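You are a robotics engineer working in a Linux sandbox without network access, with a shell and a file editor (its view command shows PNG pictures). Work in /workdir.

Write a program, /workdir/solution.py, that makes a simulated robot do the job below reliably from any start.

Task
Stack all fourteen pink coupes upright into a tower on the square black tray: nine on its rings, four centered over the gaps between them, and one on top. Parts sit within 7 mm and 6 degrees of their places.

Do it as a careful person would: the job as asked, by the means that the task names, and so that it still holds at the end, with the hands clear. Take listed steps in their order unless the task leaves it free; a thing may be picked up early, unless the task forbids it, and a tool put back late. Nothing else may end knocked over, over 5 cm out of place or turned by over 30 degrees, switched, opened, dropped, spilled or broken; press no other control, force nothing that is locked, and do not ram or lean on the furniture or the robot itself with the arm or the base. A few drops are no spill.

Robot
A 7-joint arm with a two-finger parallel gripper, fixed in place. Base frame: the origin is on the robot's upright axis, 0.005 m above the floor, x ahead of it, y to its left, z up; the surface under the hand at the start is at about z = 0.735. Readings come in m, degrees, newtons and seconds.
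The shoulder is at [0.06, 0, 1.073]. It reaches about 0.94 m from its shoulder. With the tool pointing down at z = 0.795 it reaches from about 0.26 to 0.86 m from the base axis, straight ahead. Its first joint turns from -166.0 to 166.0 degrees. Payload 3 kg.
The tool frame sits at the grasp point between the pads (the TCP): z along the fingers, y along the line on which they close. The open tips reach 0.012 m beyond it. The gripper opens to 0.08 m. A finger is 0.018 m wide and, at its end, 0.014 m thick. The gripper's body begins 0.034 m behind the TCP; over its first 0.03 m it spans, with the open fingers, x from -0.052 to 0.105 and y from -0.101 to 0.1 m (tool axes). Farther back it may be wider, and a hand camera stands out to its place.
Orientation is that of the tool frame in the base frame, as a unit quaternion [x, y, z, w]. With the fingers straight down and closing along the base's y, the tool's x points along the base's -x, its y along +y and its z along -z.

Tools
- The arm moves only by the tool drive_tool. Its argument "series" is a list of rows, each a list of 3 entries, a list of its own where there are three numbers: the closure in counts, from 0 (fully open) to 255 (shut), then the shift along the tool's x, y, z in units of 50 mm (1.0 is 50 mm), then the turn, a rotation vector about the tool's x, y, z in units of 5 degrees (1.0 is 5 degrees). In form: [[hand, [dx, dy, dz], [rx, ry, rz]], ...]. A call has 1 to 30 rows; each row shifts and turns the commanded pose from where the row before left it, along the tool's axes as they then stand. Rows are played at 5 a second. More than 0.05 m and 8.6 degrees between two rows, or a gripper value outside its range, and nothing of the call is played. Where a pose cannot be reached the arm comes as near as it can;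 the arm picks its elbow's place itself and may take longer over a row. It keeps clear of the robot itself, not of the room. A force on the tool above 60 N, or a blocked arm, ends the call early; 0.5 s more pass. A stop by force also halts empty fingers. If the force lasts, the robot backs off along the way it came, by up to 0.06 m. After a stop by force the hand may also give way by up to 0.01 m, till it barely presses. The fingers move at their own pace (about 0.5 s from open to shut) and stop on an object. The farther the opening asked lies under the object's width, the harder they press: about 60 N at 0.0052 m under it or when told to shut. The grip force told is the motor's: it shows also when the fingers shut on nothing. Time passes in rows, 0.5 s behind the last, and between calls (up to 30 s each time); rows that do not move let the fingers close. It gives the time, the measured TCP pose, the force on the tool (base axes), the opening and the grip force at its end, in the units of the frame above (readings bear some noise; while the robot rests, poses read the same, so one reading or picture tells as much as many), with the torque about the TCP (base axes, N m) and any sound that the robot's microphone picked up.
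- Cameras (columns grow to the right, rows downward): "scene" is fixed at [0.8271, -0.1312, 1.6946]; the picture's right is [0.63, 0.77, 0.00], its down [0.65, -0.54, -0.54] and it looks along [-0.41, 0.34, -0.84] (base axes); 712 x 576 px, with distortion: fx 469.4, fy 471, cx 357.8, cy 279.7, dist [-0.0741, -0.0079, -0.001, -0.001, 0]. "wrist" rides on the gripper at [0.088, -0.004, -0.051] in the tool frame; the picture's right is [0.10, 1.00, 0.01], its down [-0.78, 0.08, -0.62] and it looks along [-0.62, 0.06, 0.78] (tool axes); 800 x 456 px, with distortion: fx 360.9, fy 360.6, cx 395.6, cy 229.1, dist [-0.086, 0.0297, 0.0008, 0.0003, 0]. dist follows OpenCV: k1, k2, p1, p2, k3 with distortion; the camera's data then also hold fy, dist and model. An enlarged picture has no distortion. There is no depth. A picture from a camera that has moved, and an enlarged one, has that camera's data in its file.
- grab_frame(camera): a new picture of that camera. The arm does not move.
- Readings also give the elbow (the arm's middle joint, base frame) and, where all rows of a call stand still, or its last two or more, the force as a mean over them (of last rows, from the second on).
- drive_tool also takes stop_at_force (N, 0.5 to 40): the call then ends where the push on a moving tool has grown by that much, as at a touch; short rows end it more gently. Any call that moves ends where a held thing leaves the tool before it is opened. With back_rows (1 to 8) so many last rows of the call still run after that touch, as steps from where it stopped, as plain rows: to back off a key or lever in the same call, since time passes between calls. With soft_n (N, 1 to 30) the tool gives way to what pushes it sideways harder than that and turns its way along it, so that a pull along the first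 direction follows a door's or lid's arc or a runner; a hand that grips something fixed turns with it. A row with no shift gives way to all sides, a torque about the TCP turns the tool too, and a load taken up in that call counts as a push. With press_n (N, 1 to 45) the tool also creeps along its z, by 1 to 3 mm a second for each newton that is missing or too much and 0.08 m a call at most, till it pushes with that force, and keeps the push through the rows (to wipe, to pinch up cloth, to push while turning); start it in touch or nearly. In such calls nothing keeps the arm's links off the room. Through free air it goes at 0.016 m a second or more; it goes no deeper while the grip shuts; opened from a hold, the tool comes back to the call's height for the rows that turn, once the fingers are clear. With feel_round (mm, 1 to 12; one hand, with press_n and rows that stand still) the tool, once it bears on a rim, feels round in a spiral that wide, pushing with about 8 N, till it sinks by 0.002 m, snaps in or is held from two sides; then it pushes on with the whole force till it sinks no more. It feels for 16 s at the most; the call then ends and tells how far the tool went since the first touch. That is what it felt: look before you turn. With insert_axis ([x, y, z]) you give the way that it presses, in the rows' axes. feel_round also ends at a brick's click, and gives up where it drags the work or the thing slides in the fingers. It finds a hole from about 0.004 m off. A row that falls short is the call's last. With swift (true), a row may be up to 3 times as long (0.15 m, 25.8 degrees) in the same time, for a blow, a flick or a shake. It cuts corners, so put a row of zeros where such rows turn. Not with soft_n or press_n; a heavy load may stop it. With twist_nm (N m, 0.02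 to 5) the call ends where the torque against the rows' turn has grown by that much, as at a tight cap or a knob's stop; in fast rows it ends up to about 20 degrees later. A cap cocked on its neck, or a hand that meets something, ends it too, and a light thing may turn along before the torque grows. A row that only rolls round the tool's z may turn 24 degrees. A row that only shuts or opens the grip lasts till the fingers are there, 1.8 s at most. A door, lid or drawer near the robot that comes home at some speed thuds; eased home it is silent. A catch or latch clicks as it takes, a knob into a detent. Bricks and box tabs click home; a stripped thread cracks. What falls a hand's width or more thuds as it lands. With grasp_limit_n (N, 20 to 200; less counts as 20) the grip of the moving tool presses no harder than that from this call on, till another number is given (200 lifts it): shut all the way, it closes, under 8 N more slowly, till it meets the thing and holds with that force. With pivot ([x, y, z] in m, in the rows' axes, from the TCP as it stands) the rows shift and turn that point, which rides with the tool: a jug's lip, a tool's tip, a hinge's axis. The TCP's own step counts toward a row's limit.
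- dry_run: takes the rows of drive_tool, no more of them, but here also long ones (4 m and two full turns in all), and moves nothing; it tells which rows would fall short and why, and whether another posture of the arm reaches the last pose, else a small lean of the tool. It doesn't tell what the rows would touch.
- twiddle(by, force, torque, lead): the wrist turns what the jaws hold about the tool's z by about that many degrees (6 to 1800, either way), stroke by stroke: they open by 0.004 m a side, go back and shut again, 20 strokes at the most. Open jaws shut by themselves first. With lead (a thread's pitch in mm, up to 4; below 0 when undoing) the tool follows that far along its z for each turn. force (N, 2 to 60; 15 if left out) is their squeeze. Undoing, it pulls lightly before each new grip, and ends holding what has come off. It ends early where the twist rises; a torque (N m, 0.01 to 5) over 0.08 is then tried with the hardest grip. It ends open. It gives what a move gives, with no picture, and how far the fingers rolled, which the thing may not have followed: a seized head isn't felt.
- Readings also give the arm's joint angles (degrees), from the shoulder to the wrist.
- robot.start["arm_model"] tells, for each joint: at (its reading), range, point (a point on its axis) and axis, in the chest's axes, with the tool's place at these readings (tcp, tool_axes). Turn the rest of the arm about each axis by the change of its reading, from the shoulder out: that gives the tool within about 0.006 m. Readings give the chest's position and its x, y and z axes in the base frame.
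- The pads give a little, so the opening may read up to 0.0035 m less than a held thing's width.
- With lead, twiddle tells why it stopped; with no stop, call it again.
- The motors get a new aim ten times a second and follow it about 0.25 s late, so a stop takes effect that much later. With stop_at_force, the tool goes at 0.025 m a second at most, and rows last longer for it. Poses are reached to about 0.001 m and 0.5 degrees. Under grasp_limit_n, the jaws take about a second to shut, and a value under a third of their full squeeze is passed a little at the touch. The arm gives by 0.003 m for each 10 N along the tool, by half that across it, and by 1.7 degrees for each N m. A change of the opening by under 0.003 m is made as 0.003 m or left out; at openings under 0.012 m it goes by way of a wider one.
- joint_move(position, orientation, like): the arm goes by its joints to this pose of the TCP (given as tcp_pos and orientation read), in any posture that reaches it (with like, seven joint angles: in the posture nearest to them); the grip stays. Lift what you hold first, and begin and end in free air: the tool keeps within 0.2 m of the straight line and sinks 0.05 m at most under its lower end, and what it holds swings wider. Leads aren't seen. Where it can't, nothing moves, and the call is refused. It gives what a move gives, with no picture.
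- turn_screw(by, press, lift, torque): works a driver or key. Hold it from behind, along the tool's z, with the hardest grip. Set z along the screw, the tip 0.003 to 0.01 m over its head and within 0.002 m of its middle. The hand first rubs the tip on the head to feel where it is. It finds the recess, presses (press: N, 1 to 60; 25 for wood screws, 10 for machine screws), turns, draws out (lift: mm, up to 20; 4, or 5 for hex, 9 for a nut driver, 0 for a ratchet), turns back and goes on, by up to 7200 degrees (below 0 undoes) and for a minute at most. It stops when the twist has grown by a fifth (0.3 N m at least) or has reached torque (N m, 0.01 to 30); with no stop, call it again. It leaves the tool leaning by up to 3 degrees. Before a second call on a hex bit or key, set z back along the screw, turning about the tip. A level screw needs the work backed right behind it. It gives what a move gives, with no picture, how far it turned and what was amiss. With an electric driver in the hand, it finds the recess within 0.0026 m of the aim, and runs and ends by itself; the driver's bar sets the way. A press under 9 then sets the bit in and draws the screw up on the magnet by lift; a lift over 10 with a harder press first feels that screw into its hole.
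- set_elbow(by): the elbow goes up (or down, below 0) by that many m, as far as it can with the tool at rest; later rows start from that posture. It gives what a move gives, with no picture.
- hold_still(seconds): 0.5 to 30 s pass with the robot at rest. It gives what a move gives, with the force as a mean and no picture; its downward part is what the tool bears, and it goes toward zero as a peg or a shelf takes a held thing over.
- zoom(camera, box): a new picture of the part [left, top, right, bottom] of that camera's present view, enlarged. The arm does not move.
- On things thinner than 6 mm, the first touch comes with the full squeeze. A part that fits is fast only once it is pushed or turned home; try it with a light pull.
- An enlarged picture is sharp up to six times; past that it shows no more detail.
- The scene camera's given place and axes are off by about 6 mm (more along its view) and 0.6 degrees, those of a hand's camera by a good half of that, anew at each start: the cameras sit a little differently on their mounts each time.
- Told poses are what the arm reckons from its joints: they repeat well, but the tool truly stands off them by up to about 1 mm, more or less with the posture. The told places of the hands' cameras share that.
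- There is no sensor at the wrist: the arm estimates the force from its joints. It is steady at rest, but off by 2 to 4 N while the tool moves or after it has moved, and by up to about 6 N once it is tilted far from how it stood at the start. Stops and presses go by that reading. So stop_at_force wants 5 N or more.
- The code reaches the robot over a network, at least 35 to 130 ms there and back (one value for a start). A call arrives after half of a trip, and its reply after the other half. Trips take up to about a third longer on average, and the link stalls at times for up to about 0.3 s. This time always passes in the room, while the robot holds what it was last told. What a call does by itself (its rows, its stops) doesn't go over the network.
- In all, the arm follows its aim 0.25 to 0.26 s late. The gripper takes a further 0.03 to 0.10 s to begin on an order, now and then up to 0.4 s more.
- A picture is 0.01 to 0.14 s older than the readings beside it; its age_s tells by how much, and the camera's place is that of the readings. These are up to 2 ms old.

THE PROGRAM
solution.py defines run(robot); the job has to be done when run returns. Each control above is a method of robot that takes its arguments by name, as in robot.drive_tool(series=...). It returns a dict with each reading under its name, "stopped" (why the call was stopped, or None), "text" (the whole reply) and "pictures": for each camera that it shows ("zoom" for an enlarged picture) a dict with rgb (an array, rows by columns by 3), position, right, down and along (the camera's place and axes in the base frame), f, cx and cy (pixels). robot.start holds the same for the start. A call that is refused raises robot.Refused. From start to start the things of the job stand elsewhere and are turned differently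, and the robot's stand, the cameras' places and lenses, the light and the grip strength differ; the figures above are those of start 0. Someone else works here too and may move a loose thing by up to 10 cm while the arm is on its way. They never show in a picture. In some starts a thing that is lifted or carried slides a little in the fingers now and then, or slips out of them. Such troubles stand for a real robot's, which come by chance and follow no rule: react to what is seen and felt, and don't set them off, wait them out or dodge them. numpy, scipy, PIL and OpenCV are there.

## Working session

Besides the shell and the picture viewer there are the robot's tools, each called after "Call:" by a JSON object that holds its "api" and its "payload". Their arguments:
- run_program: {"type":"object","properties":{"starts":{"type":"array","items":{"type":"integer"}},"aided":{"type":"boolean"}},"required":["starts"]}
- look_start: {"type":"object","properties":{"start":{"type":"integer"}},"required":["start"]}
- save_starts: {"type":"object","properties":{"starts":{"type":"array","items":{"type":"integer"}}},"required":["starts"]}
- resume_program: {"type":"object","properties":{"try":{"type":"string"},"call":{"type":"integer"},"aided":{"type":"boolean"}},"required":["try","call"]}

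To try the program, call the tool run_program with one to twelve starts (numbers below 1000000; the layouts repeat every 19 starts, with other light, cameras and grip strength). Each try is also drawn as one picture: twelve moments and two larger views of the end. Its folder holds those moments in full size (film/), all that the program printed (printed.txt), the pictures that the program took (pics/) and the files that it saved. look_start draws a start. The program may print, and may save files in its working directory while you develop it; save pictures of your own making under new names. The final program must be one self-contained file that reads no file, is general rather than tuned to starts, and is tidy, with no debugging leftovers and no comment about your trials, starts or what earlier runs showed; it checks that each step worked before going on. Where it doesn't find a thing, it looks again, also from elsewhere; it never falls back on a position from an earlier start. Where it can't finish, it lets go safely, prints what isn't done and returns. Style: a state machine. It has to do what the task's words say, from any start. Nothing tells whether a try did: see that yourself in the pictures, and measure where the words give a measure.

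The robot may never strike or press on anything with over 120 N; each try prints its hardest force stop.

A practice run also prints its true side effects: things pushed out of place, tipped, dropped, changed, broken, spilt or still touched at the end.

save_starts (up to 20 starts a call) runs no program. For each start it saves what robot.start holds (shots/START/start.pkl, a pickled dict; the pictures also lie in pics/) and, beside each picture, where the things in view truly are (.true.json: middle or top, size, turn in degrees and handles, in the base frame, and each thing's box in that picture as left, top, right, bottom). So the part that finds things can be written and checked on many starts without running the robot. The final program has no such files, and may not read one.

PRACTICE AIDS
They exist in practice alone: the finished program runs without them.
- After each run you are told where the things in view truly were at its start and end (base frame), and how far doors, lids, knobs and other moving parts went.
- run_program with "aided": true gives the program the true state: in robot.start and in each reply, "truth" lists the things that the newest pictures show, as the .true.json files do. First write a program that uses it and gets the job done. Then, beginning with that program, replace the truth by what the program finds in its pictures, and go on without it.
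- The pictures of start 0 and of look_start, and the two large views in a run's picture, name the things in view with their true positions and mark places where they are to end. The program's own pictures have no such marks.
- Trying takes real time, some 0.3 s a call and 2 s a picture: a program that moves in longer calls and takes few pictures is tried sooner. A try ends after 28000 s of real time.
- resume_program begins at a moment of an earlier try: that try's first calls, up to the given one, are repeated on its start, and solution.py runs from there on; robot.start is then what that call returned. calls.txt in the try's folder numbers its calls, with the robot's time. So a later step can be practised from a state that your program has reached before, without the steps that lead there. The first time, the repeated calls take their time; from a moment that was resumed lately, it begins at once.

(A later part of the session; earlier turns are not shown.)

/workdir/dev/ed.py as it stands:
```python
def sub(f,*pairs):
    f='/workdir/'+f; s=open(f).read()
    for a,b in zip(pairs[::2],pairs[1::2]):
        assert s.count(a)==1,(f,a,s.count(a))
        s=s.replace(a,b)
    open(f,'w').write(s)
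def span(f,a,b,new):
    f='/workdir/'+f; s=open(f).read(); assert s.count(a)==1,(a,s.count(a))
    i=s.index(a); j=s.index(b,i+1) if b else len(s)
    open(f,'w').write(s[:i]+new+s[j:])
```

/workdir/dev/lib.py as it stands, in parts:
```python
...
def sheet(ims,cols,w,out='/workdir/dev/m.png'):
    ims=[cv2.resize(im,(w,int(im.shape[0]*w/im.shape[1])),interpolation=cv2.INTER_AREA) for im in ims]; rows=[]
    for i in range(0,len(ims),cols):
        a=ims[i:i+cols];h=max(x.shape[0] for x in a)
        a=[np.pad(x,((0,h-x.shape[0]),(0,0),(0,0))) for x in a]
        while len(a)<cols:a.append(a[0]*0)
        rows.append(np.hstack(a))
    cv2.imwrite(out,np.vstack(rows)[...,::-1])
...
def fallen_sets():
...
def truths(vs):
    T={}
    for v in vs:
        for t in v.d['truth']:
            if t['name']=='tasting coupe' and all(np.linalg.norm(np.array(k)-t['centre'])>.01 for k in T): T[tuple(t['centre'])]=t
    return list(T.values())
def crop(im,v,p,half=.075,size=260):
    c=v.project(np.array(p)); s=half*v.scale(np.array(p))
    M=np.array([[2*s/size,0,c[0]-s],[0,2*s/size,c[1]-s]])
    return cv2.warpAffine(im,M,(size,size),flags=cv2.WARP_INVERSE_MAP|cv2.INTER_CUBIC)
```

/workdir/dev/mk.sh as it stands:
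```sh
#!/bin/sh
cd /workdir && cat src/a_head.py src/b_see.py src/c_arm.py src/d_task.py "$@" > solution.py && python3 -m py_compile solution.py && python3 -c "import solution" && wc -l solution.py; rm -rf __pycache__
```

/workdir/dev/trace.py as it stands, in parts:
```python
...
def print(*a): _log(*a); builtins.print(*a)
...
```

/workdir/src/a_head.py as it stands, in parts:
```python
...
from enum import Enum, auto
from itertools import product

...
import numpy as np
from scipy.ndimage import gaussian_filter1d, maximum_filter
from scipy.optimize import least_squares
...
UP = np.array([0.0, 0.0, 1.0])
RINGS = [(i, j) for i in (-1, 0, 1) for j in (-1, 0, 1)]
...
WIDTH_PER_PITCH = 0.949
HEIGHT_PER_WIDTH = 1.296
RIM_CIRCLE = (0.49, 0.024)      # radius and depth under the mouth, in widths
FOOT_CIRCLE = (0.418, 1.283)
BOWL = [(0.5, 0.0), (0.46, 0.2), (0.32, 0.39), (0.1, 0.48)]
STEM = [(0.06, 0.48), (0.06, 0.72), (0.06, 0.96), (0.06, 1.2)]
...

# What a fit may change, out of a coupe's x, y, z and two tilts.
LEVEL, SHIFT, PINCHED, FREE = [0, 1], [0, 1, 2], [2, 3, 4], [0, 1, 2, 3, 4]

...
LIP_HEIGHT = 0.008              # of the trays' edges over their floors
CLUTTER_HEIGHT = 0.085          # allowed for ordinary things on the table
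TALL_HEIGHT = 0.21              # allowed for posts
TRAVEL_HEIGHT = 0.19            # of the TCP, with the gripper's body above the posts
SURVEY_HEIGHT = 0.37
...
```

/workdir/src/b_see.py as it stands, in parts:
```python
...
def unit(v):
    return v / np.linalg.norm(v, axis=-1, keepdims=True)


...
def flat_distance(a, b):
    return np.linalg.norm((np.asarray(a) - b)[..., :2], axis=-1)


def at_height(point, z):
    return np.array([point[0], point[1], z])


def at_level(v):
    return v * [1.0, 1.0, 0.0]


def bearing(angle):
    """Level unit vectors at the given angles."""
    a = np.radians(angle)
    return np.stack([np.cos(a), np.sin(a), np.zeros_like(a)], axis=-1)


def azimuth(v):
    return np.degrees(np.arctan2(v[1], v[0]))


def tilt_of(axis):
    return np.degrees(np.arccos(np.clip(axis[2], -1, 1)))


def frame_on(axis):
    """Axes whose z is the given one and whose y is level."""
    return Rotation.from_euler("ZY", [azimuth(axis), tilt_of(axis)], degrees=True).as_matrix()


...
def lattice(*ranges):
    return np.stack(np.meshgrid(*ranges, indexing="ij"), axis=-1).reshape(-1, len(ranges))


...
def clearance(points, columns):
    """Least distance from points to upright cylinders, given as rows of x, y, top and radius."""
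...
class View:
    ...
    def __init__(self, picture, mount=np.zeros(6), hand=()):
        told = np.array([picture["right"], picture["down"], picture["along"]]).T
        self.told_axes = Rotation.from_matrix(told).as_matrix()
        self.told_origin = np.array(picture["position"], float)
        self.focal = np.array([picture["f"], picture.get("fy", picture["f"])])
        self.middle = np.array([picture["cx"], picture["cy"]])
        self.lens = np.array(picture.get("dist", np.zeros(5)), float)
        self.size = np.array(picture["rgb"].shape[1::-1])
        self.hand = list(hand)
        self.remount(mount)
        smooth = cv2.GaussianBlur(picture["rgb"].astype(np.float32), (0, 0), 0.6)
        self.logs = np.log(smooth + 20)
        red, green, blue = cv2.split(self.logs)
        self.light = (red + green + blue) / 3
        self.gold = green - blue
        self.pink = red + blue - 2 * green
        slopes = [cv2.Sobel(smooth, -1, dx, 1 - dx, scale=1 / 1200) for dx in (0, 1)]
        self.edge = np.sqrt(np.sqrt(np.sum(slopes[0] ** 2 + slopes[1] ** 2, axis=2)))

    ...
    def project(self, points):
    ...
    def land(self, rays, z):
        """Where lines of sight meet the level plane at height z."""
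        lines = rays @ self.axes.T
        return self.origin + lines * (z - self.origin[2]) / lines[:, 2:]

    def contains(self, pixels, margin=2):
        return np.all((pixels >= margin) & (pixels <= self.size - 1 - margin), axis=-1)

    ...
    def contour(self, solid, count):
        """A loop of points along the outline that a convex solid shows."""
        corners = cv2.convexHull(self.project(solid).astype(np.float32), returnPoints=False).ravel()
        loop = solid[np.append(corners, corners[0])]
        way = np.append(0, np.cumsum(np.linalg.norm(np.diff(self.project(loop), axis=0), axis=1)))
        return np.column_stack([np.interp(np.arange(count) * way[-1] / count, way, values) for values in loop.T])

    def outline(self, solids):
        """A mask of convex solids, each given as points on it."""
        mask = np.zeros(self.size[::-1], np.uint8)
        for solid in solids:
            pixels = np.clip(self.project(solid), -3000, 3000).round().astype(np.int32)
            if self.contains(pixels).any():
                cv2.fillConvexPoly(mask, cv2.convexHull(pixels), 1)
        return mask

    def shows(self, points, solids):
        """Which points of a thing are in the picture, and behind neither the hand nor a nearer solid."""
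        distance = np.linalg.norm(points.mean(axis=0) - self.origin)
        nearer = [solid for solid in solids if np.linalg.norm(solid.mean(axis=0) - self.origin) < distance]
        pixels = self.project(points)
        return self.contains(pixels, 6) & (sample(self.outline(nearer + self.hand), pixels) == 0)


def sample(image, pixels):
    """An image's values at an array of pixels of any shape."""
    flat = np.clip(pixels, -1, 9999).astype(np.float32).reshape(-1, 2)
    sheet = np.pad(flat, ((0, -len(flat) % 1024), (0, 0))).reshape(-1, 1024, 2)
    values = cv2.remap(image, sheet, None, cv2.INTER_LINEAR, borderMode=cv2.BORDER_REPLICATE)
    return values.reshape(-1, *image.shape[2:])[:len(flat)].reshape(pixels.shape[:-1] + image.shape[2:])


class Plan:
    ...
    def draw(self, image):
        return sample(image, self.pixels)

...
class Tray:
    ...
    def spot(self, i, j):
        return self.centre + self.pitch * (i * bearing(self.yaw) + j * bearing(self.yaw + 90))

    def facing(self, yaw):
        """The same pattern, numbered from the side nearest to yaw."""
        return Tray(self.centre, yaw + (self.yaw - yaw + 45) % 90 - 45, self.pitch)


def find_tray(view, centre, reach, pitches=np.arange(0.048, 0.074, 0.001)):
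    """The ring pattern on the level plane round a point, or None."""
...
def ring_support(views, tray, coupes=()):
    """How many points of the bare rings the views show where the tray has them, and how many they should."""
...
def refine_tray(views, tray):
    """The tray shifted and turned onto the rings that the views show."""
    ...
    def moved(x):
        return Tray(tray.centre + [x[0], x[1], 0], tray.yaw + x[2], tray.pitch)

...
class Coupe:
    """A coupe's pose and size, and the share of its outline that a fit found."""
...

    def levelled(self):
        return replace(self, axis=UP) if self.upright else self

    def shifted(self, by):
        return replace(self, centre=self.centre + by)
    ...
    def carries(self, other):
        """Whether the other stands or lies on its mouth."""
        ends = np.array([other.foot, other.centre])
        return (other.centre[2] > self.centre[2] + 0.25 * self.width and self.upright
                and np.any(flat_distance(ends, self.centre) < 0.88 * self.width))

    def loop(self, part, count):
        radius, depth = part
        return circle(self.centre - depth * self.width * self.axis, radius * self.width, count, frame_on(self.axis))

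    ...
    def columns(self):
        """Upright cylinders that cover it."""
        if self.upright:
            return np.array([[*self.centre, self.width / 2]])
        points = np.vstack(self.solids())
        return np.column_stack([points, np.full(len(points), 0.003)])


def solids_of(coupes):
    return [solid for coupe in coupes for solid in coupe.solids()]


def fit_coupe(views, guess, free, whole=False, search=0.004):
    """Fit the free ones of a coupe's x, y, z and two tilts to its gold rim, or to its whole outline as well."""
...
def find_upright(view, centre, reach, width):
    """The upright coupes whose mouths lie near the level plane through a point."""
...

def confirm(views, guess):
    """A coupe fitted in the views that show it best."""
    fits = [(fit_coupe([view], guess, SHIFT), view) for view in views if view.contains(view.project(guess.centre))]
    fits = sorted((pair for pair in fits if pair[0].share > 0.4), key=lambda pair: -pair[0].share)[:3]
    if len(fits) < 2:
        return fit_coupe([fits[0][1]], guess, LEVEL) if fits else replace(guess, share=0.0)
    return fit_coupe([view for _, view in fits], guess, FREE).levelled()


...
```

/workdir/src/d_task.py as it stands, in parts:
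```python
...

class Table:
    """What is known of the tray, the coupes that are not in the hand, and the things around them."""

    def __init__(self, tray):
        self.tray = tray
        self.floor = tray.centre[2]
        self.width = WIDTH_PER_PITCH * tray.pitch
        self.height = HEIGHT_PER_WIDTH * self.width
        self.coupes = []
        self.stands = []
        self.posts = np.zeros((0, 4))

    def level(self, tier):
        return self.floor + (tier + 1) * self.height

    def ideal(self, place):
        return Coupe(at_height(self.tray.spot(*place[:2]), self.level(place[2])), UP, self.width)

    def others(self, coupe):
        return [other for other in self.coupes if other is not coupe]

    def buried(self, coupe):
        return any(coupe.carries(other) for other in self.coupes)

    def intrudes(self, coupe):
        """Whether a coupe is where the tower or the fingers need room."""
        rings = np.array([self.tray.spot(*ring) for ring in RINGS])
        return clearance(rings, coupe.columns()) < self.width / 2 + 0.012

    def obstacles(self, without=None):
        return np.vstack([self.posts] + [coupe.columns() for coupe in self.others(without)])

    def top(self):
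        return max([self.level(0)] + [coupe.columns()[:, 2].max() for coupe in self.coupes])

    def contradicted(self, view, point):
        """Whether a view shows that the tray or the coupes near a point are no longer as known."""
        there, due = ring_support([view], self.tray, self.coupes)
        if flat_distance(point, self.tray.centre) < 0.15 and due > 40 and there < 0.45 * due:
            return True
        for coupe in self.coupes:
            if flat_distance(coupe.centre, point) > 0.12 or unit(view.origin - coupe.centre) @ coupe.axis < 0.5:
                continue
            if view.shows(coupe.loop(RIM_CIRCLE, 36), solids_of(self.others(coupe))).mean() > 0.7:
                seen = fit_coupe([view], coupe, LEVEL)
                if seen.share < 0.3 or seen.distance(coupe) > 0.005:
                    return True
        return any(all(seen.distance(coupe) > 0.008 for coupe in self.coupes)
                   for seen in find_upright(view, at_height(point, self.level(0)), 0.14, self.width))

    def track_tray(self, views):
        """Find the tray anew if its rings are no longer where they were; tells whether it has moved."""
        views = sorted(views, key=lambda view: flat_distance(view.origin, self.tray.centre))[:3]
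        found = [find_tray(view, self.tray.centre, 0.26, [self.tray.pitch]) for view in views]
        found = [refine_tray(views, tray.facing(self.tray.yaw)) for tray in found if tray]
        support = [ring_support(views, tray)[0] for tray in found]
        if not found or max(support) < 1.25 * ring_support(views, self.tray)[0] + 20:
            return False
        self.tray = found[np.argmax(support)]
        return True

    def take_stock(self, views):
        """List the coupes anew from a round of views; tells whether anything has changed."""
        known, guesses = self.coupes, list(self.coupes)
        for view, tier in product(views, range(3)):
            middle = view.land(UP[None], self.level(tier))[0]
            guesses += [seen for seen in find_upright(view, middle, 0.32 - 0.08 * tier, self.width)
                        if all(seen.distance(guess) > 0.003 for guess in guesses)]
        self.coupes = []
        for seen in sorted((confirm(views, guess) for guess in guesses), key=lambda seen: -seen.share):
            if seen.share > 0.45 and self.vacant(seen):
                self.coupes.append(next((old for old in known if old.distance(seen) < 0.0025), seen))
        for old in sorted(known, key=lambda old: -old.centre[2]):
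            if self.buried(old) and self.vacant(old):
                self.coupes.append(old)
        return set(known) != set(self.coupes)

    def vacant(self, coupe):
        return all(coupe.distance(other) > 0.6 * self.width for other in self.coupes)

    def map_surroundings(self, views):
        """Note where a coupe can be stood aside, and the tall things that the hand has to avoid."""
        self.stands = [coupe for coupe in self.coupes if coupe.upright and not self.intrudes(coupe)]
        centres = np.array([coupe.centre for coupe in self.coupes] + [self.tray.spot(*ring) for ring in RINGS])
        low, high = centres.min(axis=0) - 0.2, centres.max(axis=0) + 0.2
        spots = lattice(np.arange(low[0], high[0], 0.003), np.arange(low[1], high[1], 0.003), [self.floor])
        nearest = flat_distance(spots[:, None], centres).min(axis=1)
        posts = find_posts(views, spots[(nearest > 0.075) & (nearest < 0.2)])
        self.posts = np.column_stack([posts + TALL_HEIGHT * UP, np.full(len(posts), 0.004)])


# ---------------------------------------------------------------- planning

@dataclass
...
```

View /workdir/dev/m.png

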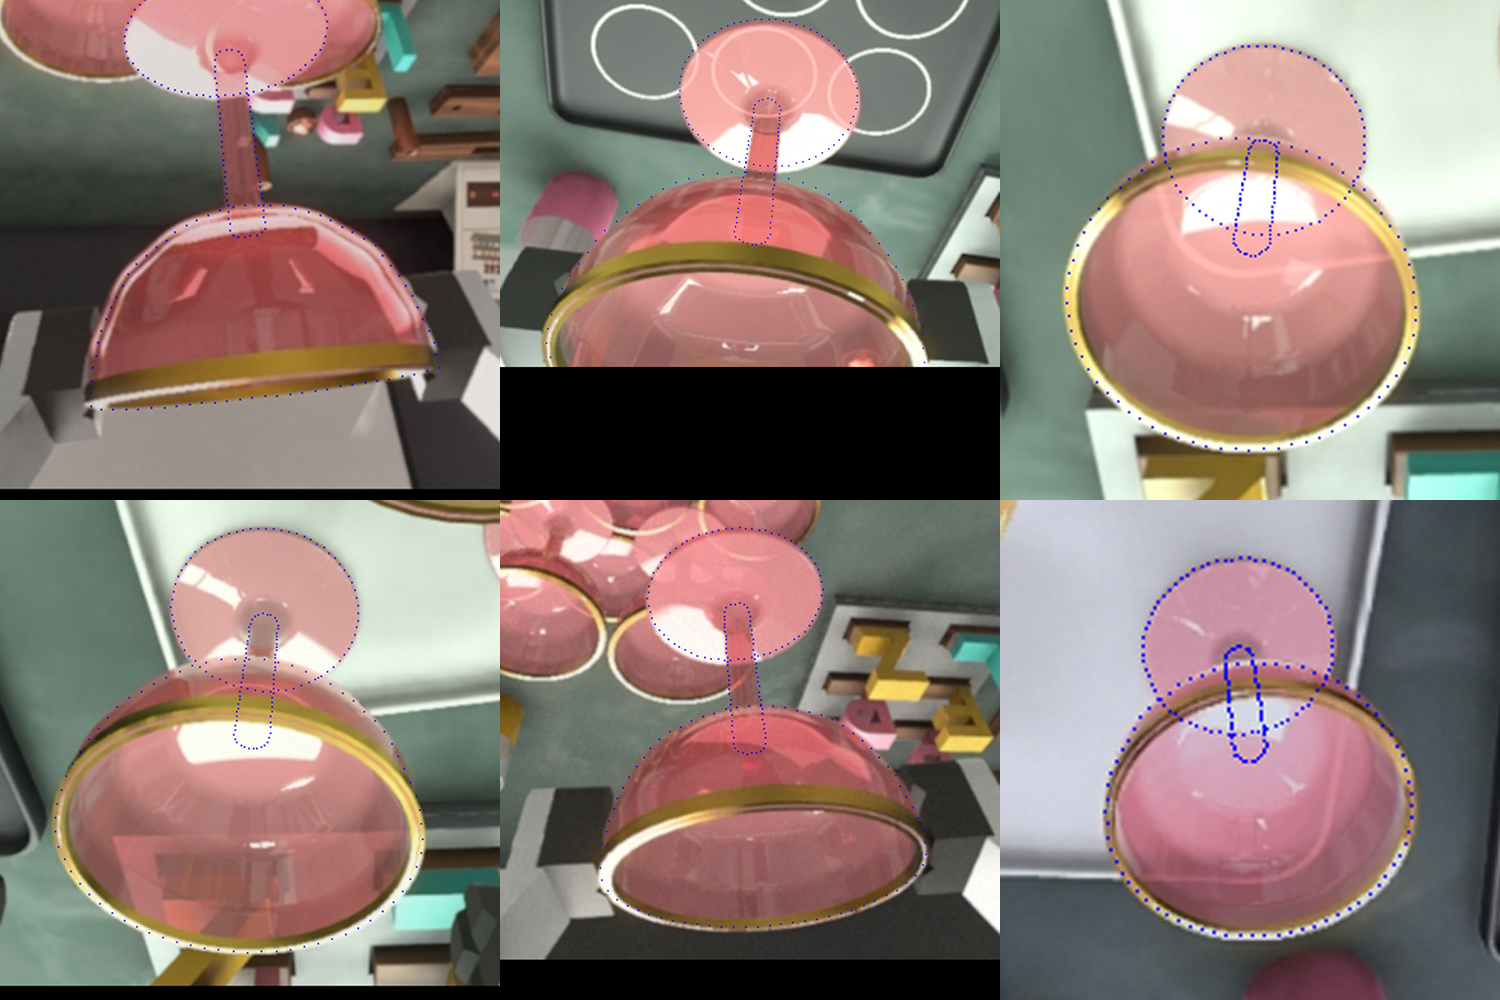

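```bash
cd /workdir/dev; python3 - <<'EOF'
from ed import *
span('src/a_head.py','BOWL = ','\n# What a fit','''BOWL = [(0.5, 0.0), (0.502, 0.055), (0.473, 0.2), (0.398, 0.35), (0.265, 0.46), (0.07, 0.53)]
STEM = [(0.055, depth) for depth in (0.53, 0.7, 0.87, 1.04, 1.2)]
FOOT = [(0.1, 1.22), (0.418, 1.283)]
''')
sub('src/a_head.py','FOOT_CIRCLE = (0.418, 1.283)\n','','gaussian_filter1d, maximum_filter','gaussian_filter, gaussian_filter1d, maximum_filter')
sub('src/b_see.py','''        self.pink = red + blue - 2 * green
''','''        self.tint = cv2.merge([red - green, green - blue])
''','''    def outline(self, solids):
        """A mask of convex solids, each given as points on it."""
''','''    def hidden(self, solids=()):
        """A mask of the hand and of other convex solids, each given as points on it."""
''','        for solid in solids:\n            pixels','        for solid in self.hand + list(solids):\n            pixels',
'self.outline(nearer + self.hand)','self.hidden(nearer)',
'''    def levelled(self):
        return replace(self, axis=UP) if self.upright else self

''','')
span('src/b_see.py','def confirm(',None,'''def pinkness(views, coupes):
    """For each view, how like the known coupes' colour its pixels are: 1 if alike, -2 if not, 0 if hidden."""
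    hidden = [view.hidden(solids_of(coupes)) for view in views]
    bins = [np.clip(view.tint * 32 + 24, 0, 63).astype(int) @ [64, 1] for view in views]
    samples = ([b[mask > view.hidden()] for b, mask, view in zip(bins, hidden, views)],
               [b[mask == 0] for b, mask in zip(bins, hidden)])
    counts = [np.bincount(np.concatenate(part), minlength=4096).reshape(64, 64) for part in samples]
    pink, other = (gaussian_filter(count / max(count.sum(), 1), blur).ravel() for count, blur in zip(counts, (2, 1)))
    likeness = (3 * pink / (pink + other + 1e-6) - 2).astype(np.float32)
    return [likeness[b] * (cv2.dilate(mask, np.ones((5, 5))) == 0) for b, mask in zip(bins, hidden)]


def agreement(views, maps, points):
    """The mean over the views of their maps at some points, drawn toward zero where few views see them."""
    total, count = np.zeros(points.shape[:-1]), np.ones(points.shape[:-1])
    for view, image in zip(views, maps):
        pixels = view.project(points)
        values = sample(image, pixels) * view.contains(pixels)
        total += values
        count += values != 0
    return total / count


def find_strays(views, known, grid, width):
    """Rough poses, at any tilt, of coupes that would explain the pink that the known ones do not."""
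    maps = pinkness(views, known)
    mass = gaussian_filter(np.maximum(agreement(views, maps, grid), 0), 1.2)
    tops = (mass == maximum_filter(mass, 5)) & (mass > 0.25)
    heights = np.linspace(-1, 1, 400)[:, None]
    axes = np.sqrt(1 - heights ** 2) * bearing(137.5 * np.arange(400)) + heights * UP
    frames = np.array([frame_on(axis) for axis in axes])
    shape = np.vstack(Coupe(0.2 * width * UP, UP, width).solids(8))
    nudges = lattice(*[(-1, 0, 1)] * 3)
    strays = []
    for middle in grid[tops][np.argsort(-mass[tops])][:8]:
        for nudge in (0.006, 0.004, 0.003, 0.002):
            poses = shape @ frames.transpose(0, 2, 1)
            best = agreement(views, maps, middle + poses).mean(axis=1).argmax()
            scores = agreement(views, maps, middle + nudge * nudges[:, None] + poses[best]).mean(axis=1)
            middle = middle + nudge * nudges[scores.argmax()]
        if scores.max() > 0:
            strays.append(Coupe(middle + 0.2 * width * axes[best], axes[best], width, scores.max()))
    return strays


def find_clutter(views, known, points):
    """Those of the points that every view shows in a colour unlike that of the table and the trays."""
    plain = np.median([view.tint[::8, ::8] for view in views], axis=(0, 1, 2))
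    maps = [np.where(np.linalg.norm(view.tint - plain, axis=2) > 0.3, 1, -2).astype(np.float32)
            * (cv2.dilate(view.hidden(solids_of(known)), np.ones((9, 9))) == 0) for view in views]
    return points[agreement(views, maps, points) > 0.6]


def find_posts(views, spots):
    """Those of the spots over which views from different sides agree on a tall upright edge."""
    votes, voters, sides = np.zeros(len(spots)), np.zeros(len(spots)), np.zeros_like(spots)
    for view in views:
        sideways = np.cross(UP, unit(at_level(spots - view.origin)))
        hidden = view.hidden()
        edges, count = np.zeros(len(spots)), np.zeros(len(spots))
        for height in np.linspace(0.05, 0.17, 13):
            points = spots + height * UP
            pixels = view.project(points)
            steps = [1.5 * unit(view.project(points + 0.001 * way) - pixels + 1e-9) for way in (sideways, UP)]
            across, along = (np.linalg.norm(sample(view.logs, pixels + step) - sample(view.logs, pixels - step),
                                            axis=-1) for step in steps)
            seen = view.contains(pixels) & (sample(hidden, pixels) == 0)
            edges += seen * np.clip((across - 1.5 * along) / 0.12, 0, 1)
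            count += seen
        voting = count >= 7
        votes += voting * np.log(0.02 + edges / np.maximum(count, 1))
        voters += voting
        sides += voting[:, None] * sideways
    return spots[(np.linalg.norm(sides, axis=1) < 0.99 * voters) & (votes - 0.5 > voters * np.log(0.55))]
''')
span('src/d_task.py','class Table:','\n# ---------------------------------------------------------------- planning','''class Table:
    """What is known of the tray, the coupes that are not in the hand, and the things around them."""

    def __init__(self, tray):
        self.tray = tray
        self.floor = tray.centre[2]
        self.width = WIDTH_PER_PITCH * tray.pitch
        self.height = HEIGHT_PER_WIDTH * self.width
        self.coupes = []
        self.stands = []
        self.scenery = np.zeros((0, 4))

    def level(self, tier):
        return self.floor + (tier + 1) * self.height

    def ideal(self, place):
        return Coupe(at_height(self.tray.spot(*place[:2]), self.level(place[2])), UP, self.width)

    def rings(self):
        return np.array([self.tray.spot(*ring) for ring in RINGS])

    def others(self, coupe):
        return [other for other in self.coupes if other is not coupe]

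    def buried(self, coupe):
        return any(coupe.carries(other) for other in self.coupes)

    def vacant(self, coupe):
        return all(coupe.distance(other) > 0.6 * self.width for other in self.coupes)

    def intrudes(self, coupe):
        """Whether a coupe is in the tower's way, or the tower would be in the way of taking it."""
        return clearance(self.rings(), coupe.columns()) < self.width / 2 + (0.012 if coupe.upright else 0.08)

    def obstacles(self, without=None):
        return np.vstack([np.zeros((0, 4))] + [coupe.columns() for coupe in self.others(without)])

    def measure(self, views, guess, whole):
        """Fit a coupe; one that is nearly upright at a tier's height is taken to be exactly so."""
        seen = fit_coupe(views, guess, FREE, whole, search=0.006)
        level = self.level(round((seen.centre[2] - self.floor) / self.height) - 1)
        if not seen.upright:
            return seen
        if abs(seen.centre[2] - level) > 0.0035:
            return replace(seen, axis=UP)
        return fit_coupe(views, Coupe(at_height(seen.centre, level), UP, self.width), LEVEL, whole)

    def clear_views(self, views, coupe, least):
        """The three nearest of the views that look into a coupe's mouth and show that share of its rim."""
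        rim, solids = coupe.loop(RIM_CIRCLE, 36), solids_of(self.others(coupe))
        views = sorted(views, key=lambda view: np.linalg.norm(view.origin - coupe.centre))
        return list(islice((view for view in views if unit(view.origin - coupe.centre) @ coupe.axis > 0.5
                            and view.shows(rim, solids).mean() > least), 3))

    def unmoved(self, views, coupe, least):
        """Whether one of the views that show a coupe clearly has it where it was, or none shows it."""
        fits = [fit_coupe([view], coupe, LEVEL) for view in self.clear_views(views, coupe, least)]
        return not fits or any(seen.share > 0.28 and seen.distance(coupe) < 0.003 for seen in fits)

    def contradicted(self, view, point):
        """Whether a view shows that the tray or the coupes near a point are no longer as known."""
        there, due = ring_support([view], self.tray, self.coupes)
        if flat_distance(point, self.tray.centre) < 0.15 and due > 30 and there < 0.45 * due:
            return True
        near = [coupe for coupe in self.coupes if coupe.upright and flat_distance(coupe.centre, point) < 0.12]
        return (not all(self.unmoved([view], coupe, 0.85) for coupe in near)
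                or any(seen.share > 0.7 and all(seen.distance(coupe) > 0.008 for coupe in self.coupes)
                       for seen in find_upright(view, at_height(point, self.level(0)), 0.14, self.width)))

    def track_tray(self, views):
        """Find the tray anew if its rings are no longer where they were; tells whether it has moved."""
        views = sorted(views, key=lambda view: flat_distance(view.origin, self.tray.centre))[:3]
        found = [find_tray(view, self.tray.centre, 0.26, [self.tray.pitch]) for view in views]
        found = [refine_tray(views, tray.facing(self.tray.yaw)) for tray in found if tray]
        support = [ring_support(views, tray)[0] for tray in found]
        if not found or max(support) < 1.25 * ring_support(views, self.tray)[0] + 20:
            return False
        self.tray = found[np.argmax(support)]
        return True

    def take_stock(self, views, count):
        """Bring the list of coupes up to date, given how many there should be; tells whether it changed."""
        known = self.coupes
        self.coupes = [coupe for coupe in known if coupe.upright and self.unmoved(views, coupe, 0.6)]
        fits = []
        for view, tier in product(views, range(3)):
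            for seen in find_upright(view, view.land(UP[None], self.level(tier))[0], 0.32 - 0.08 * tier, self.width):
                if self.vacant(seen) and all(seen.distance(other) > 0.004 for other in fits):
                    fit = self.measure(self.clear_views(views, seen, 0.6) or [view], seen, False)
                    fits.append(fit if fit.upright and fit.share > 0.45 else replace(seen, share=0.45))
        self.add(fits)
        for old in sorted(known, key=lambda old: -old.centre[2]):
            if self.buried(old) and self.vacant(old):
                self.coupes.append(old)
        if 0 < len(self.coupes) < count:
            self.add(self.strays(views))
        del self.coupes[count:]
        return set(known) != set(self.coupes)

    def add(self, fits):
        for seen in sorted(fits, key=lambda seen: -seen.share):
            if seen.share > 0.4 and self.vacant(seen):
                self.coupes.append(seen)

    def strays(self, views):
        """Coupes that lie, lean or stand at an odd height."""
        ranges = np.arange(-0.28, 0.32, 0.008), np.arange(-0.72, 0.72, 0.008), np.arange(0, 0.25, 0.008)
        ahead = Rotation.from_euler("Z", azimuth(self.tray.centre), degrees=True)
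        grid = (self.tray.centre + ahead.apply(lattice(*ranges))).reshape(*map(len, ranges), 3)
        fits, solids = [], solids_of(self.coupes)
        for stray in find_strays(views, self.coupes, grid, self.width):
            points = np.vstack(stray.solids())
            best = sorted(views, key=lambda view: -view.shows(points, solids).mean() ** 2
                          / np.linalg.norm(view.origin - stray.centre))[:3]
            fits.append(self.measure(best, fit_coupe(best, stray, FREE, True, search=0.008), True))
        return fits

    def map_surroundings(self, views):
        """Note where a coupe can be stood aside, and the other things that the hand has to avoid."""
        self.stands = [replace(coupe) for coupe in self.coupes if coupe.upright and not self.intrudes(coupe)]
        centres = np.vstack([self.rings()] + [coupe.centre for coupe in self.coupes])
        low, high = centres.min(axis=0) - 0.22, centres.max(axis=0) + 0.22

        def around(cell, heights, nearest):
            points = lattice(np.arange(low[0], high[0], cell), np.arange(low[1], high[1], cell), self.floor + heights)
            distance = flat_distance(points[:, None], centres).min(axis=1)
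            return points[(distance > nearest) & (distance < 0.22)]

        posts = find_posts(views, around(0.003, np.zeros(1), 0.075)) + POST_HEIGHT * UP
        clutter = find_clutter(views, self.coupes, around(0.012, np.array([0.02, 0.045, 0.07]), 0.06)) + 0.015 * UP
        tops = np.vstack([posts, clutter])
        self.scenery = np.column_stack([tops, np.full(len(tops), 0.007)])

''')
sub('src/a_head.py','from itertools import product','from itertools import islice, product','''CLUTTER_HEIGHT = 0.085          # allowed for ordinary things on the table
TALL_HEIGHT = 0.21              # allowed for posts
''','''POST_HEIGHT = 0.2               # allowed for thin upright things on the table
''')
EOF
cat > t14.py <<'EOF'
from lib import *
ims=[]
for r,vs,t in fallen_sets():
    T=truths(vs); t.coupes=[]; t0=time.time(); t.take_stock(vs,14); print(r,len(t.coupes),len(T),time.time()-t0)
    for c in t.coupes:
        mid=(c.centre+c.foot)/2; k=min(T,key=lambda k:np.linalg.norm(k['centre']-mid))
        if not c.upright or np.linalg.norm(k['centre']-mid)>.003: print('  ',(mid-k['centre'])*1000,round(tilt_of(c.axis)),k['tilt'],round(c.share,2))
    t.coupes=[c for c in t.coupes if c.upright]
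    import lib; fs=lib.find_strays
    def spy(*a): 
        global rough; rough=fs(*a); return rough
    lib.find_strays=spy; F=t.strays(vs); lib.find_strays=fs
    for g,c in zip(rough,F):
        print('   rough',g.centre,round(g.share,2),'fit',round(c.share,2),round(tilt_of(c.axis)),round(g.distance(c)*1000))
        for v in sorted(vs,key=lambda v:-unit(c.centre-v.origin)@v.axes[:,2])[:2]:
            im=v.rgb.copy()
            for s in g.solids(32): draw(im,v,v.contour(s,30),(0,0,255),0)
            for s in c.solids(32): draw(im,v,v.contour(s,50),(0,255,0),0)
            ims.append(crop(im,v,(c.centre+c.foot)/2))
sheet(ims[:24],6,240)
EOF
python3 t14.py
```

```text
/workdir/runs/008_start26 14 14 1.6192009449005127
   [ 1.58 -1.36 -5.84] 0 0 0.89
   [-0.4   1.26  0.77] 86 86 0.49
   rough [0.14 0.71 0.77] 0.24 fit 0.25 94 5
   rough [0.14 0.71 0.72] 0.23 fit 0.19 147 6
   rough [0.43 0.71 0.77] 0.11 fit 0.15 150 3
   rough [0.44 0.6  0.8 ] 0.1 fit 0.15 27 6
   rough [0.6  0.39 0.8 ] 0.02 fit 0.13 39 8
   rough [0.12 0.62 0.77] 0.44 fit 0.49 86 6
   rough [0.13 0.59 0.84] 0.32 fit 0.16 27 3
/workdir/runs/008_start31 12 14 1.4416491985321045
   [ 2.54  1.42 -0.8 ] 0 0 0.66
   rough [0.21 0.86 0.82] 0.5 fit 0.27 118 6
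   rough [1.06 0.25 0.84] 0.31 fit 0.22 143 6
   rough [1.1  0.26 0.83] 0.36 fit 0.17 99 9
   rough [0.71 0.18 0.77] 0.15 fit 0.22 148 7
   rough [0.16 1.12 0.82] 0.03 fit 0.14 79 13
/workdir/runs/008_start32 13 14 1.2224738597869873
   rough [0.29 0.51 0.79] 0.18 fit 0.17 41 7
   rough [0.61 0.31 0.79] 0.08 fit 0.12 44 6
   rough [0.47 0.55 0.76] 0.02 fit 0.16 153 6
/workdir/runs/010_start13 8 14 1.6627256870269775
   [-0.82  0.12  1.3 ] 86 86 0.63
   rough [0.72 0.03 0.78] 0.55 fit 0.63 86 2
   rough [0.41 0.34 0.79] 0.58 fit 0.16 35 3
   rough [0.42 0.34 0.89] 0.48 fit 0.24 150 9
   rough [0.41 0.3  0.86] 0.52 fit 0.17 15 4
   rough [0.52 0.27 0.82] 0.34 fit 0.17 88 3
   rough [0.53 0.32 0.8 ] 0.34 fit 0.26 34 21
   rough [0.45 0.53 0.82] 0.04 fit 0.18 37 7
   rough [0.52 0.33 0.75] 0.46 fit 0.15 86 2
/workdir/runs/010_start10 10 14 1.6362626552581787
   [ 0.01 -0.12  1.5 ] 87 86 0.46
   rough [-0.06  0.97  0.75] 0.55 fit 0.46 87 18
   rough [0.53 0.54 0.79] 0.54 fit 0.25 86 6
   rough [0.53 0.88 0.76] 0.26 fit 0.17 129 6
   rough [0.48 0.52 0.78] 0.6 fit 0.2 160 3
   rough [0.48 0.56 0.75] 0.61 fit 0.18 131 5
   rough [0.53 0.78 0.76] 0.29 fit 0.17 136 19
   rough [0.45 0.58 0.8 ] 0.54 fit 0.16 82 3
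   rough [1.1  0.26 0.74] 0.22 fit 0.17 76 30
```

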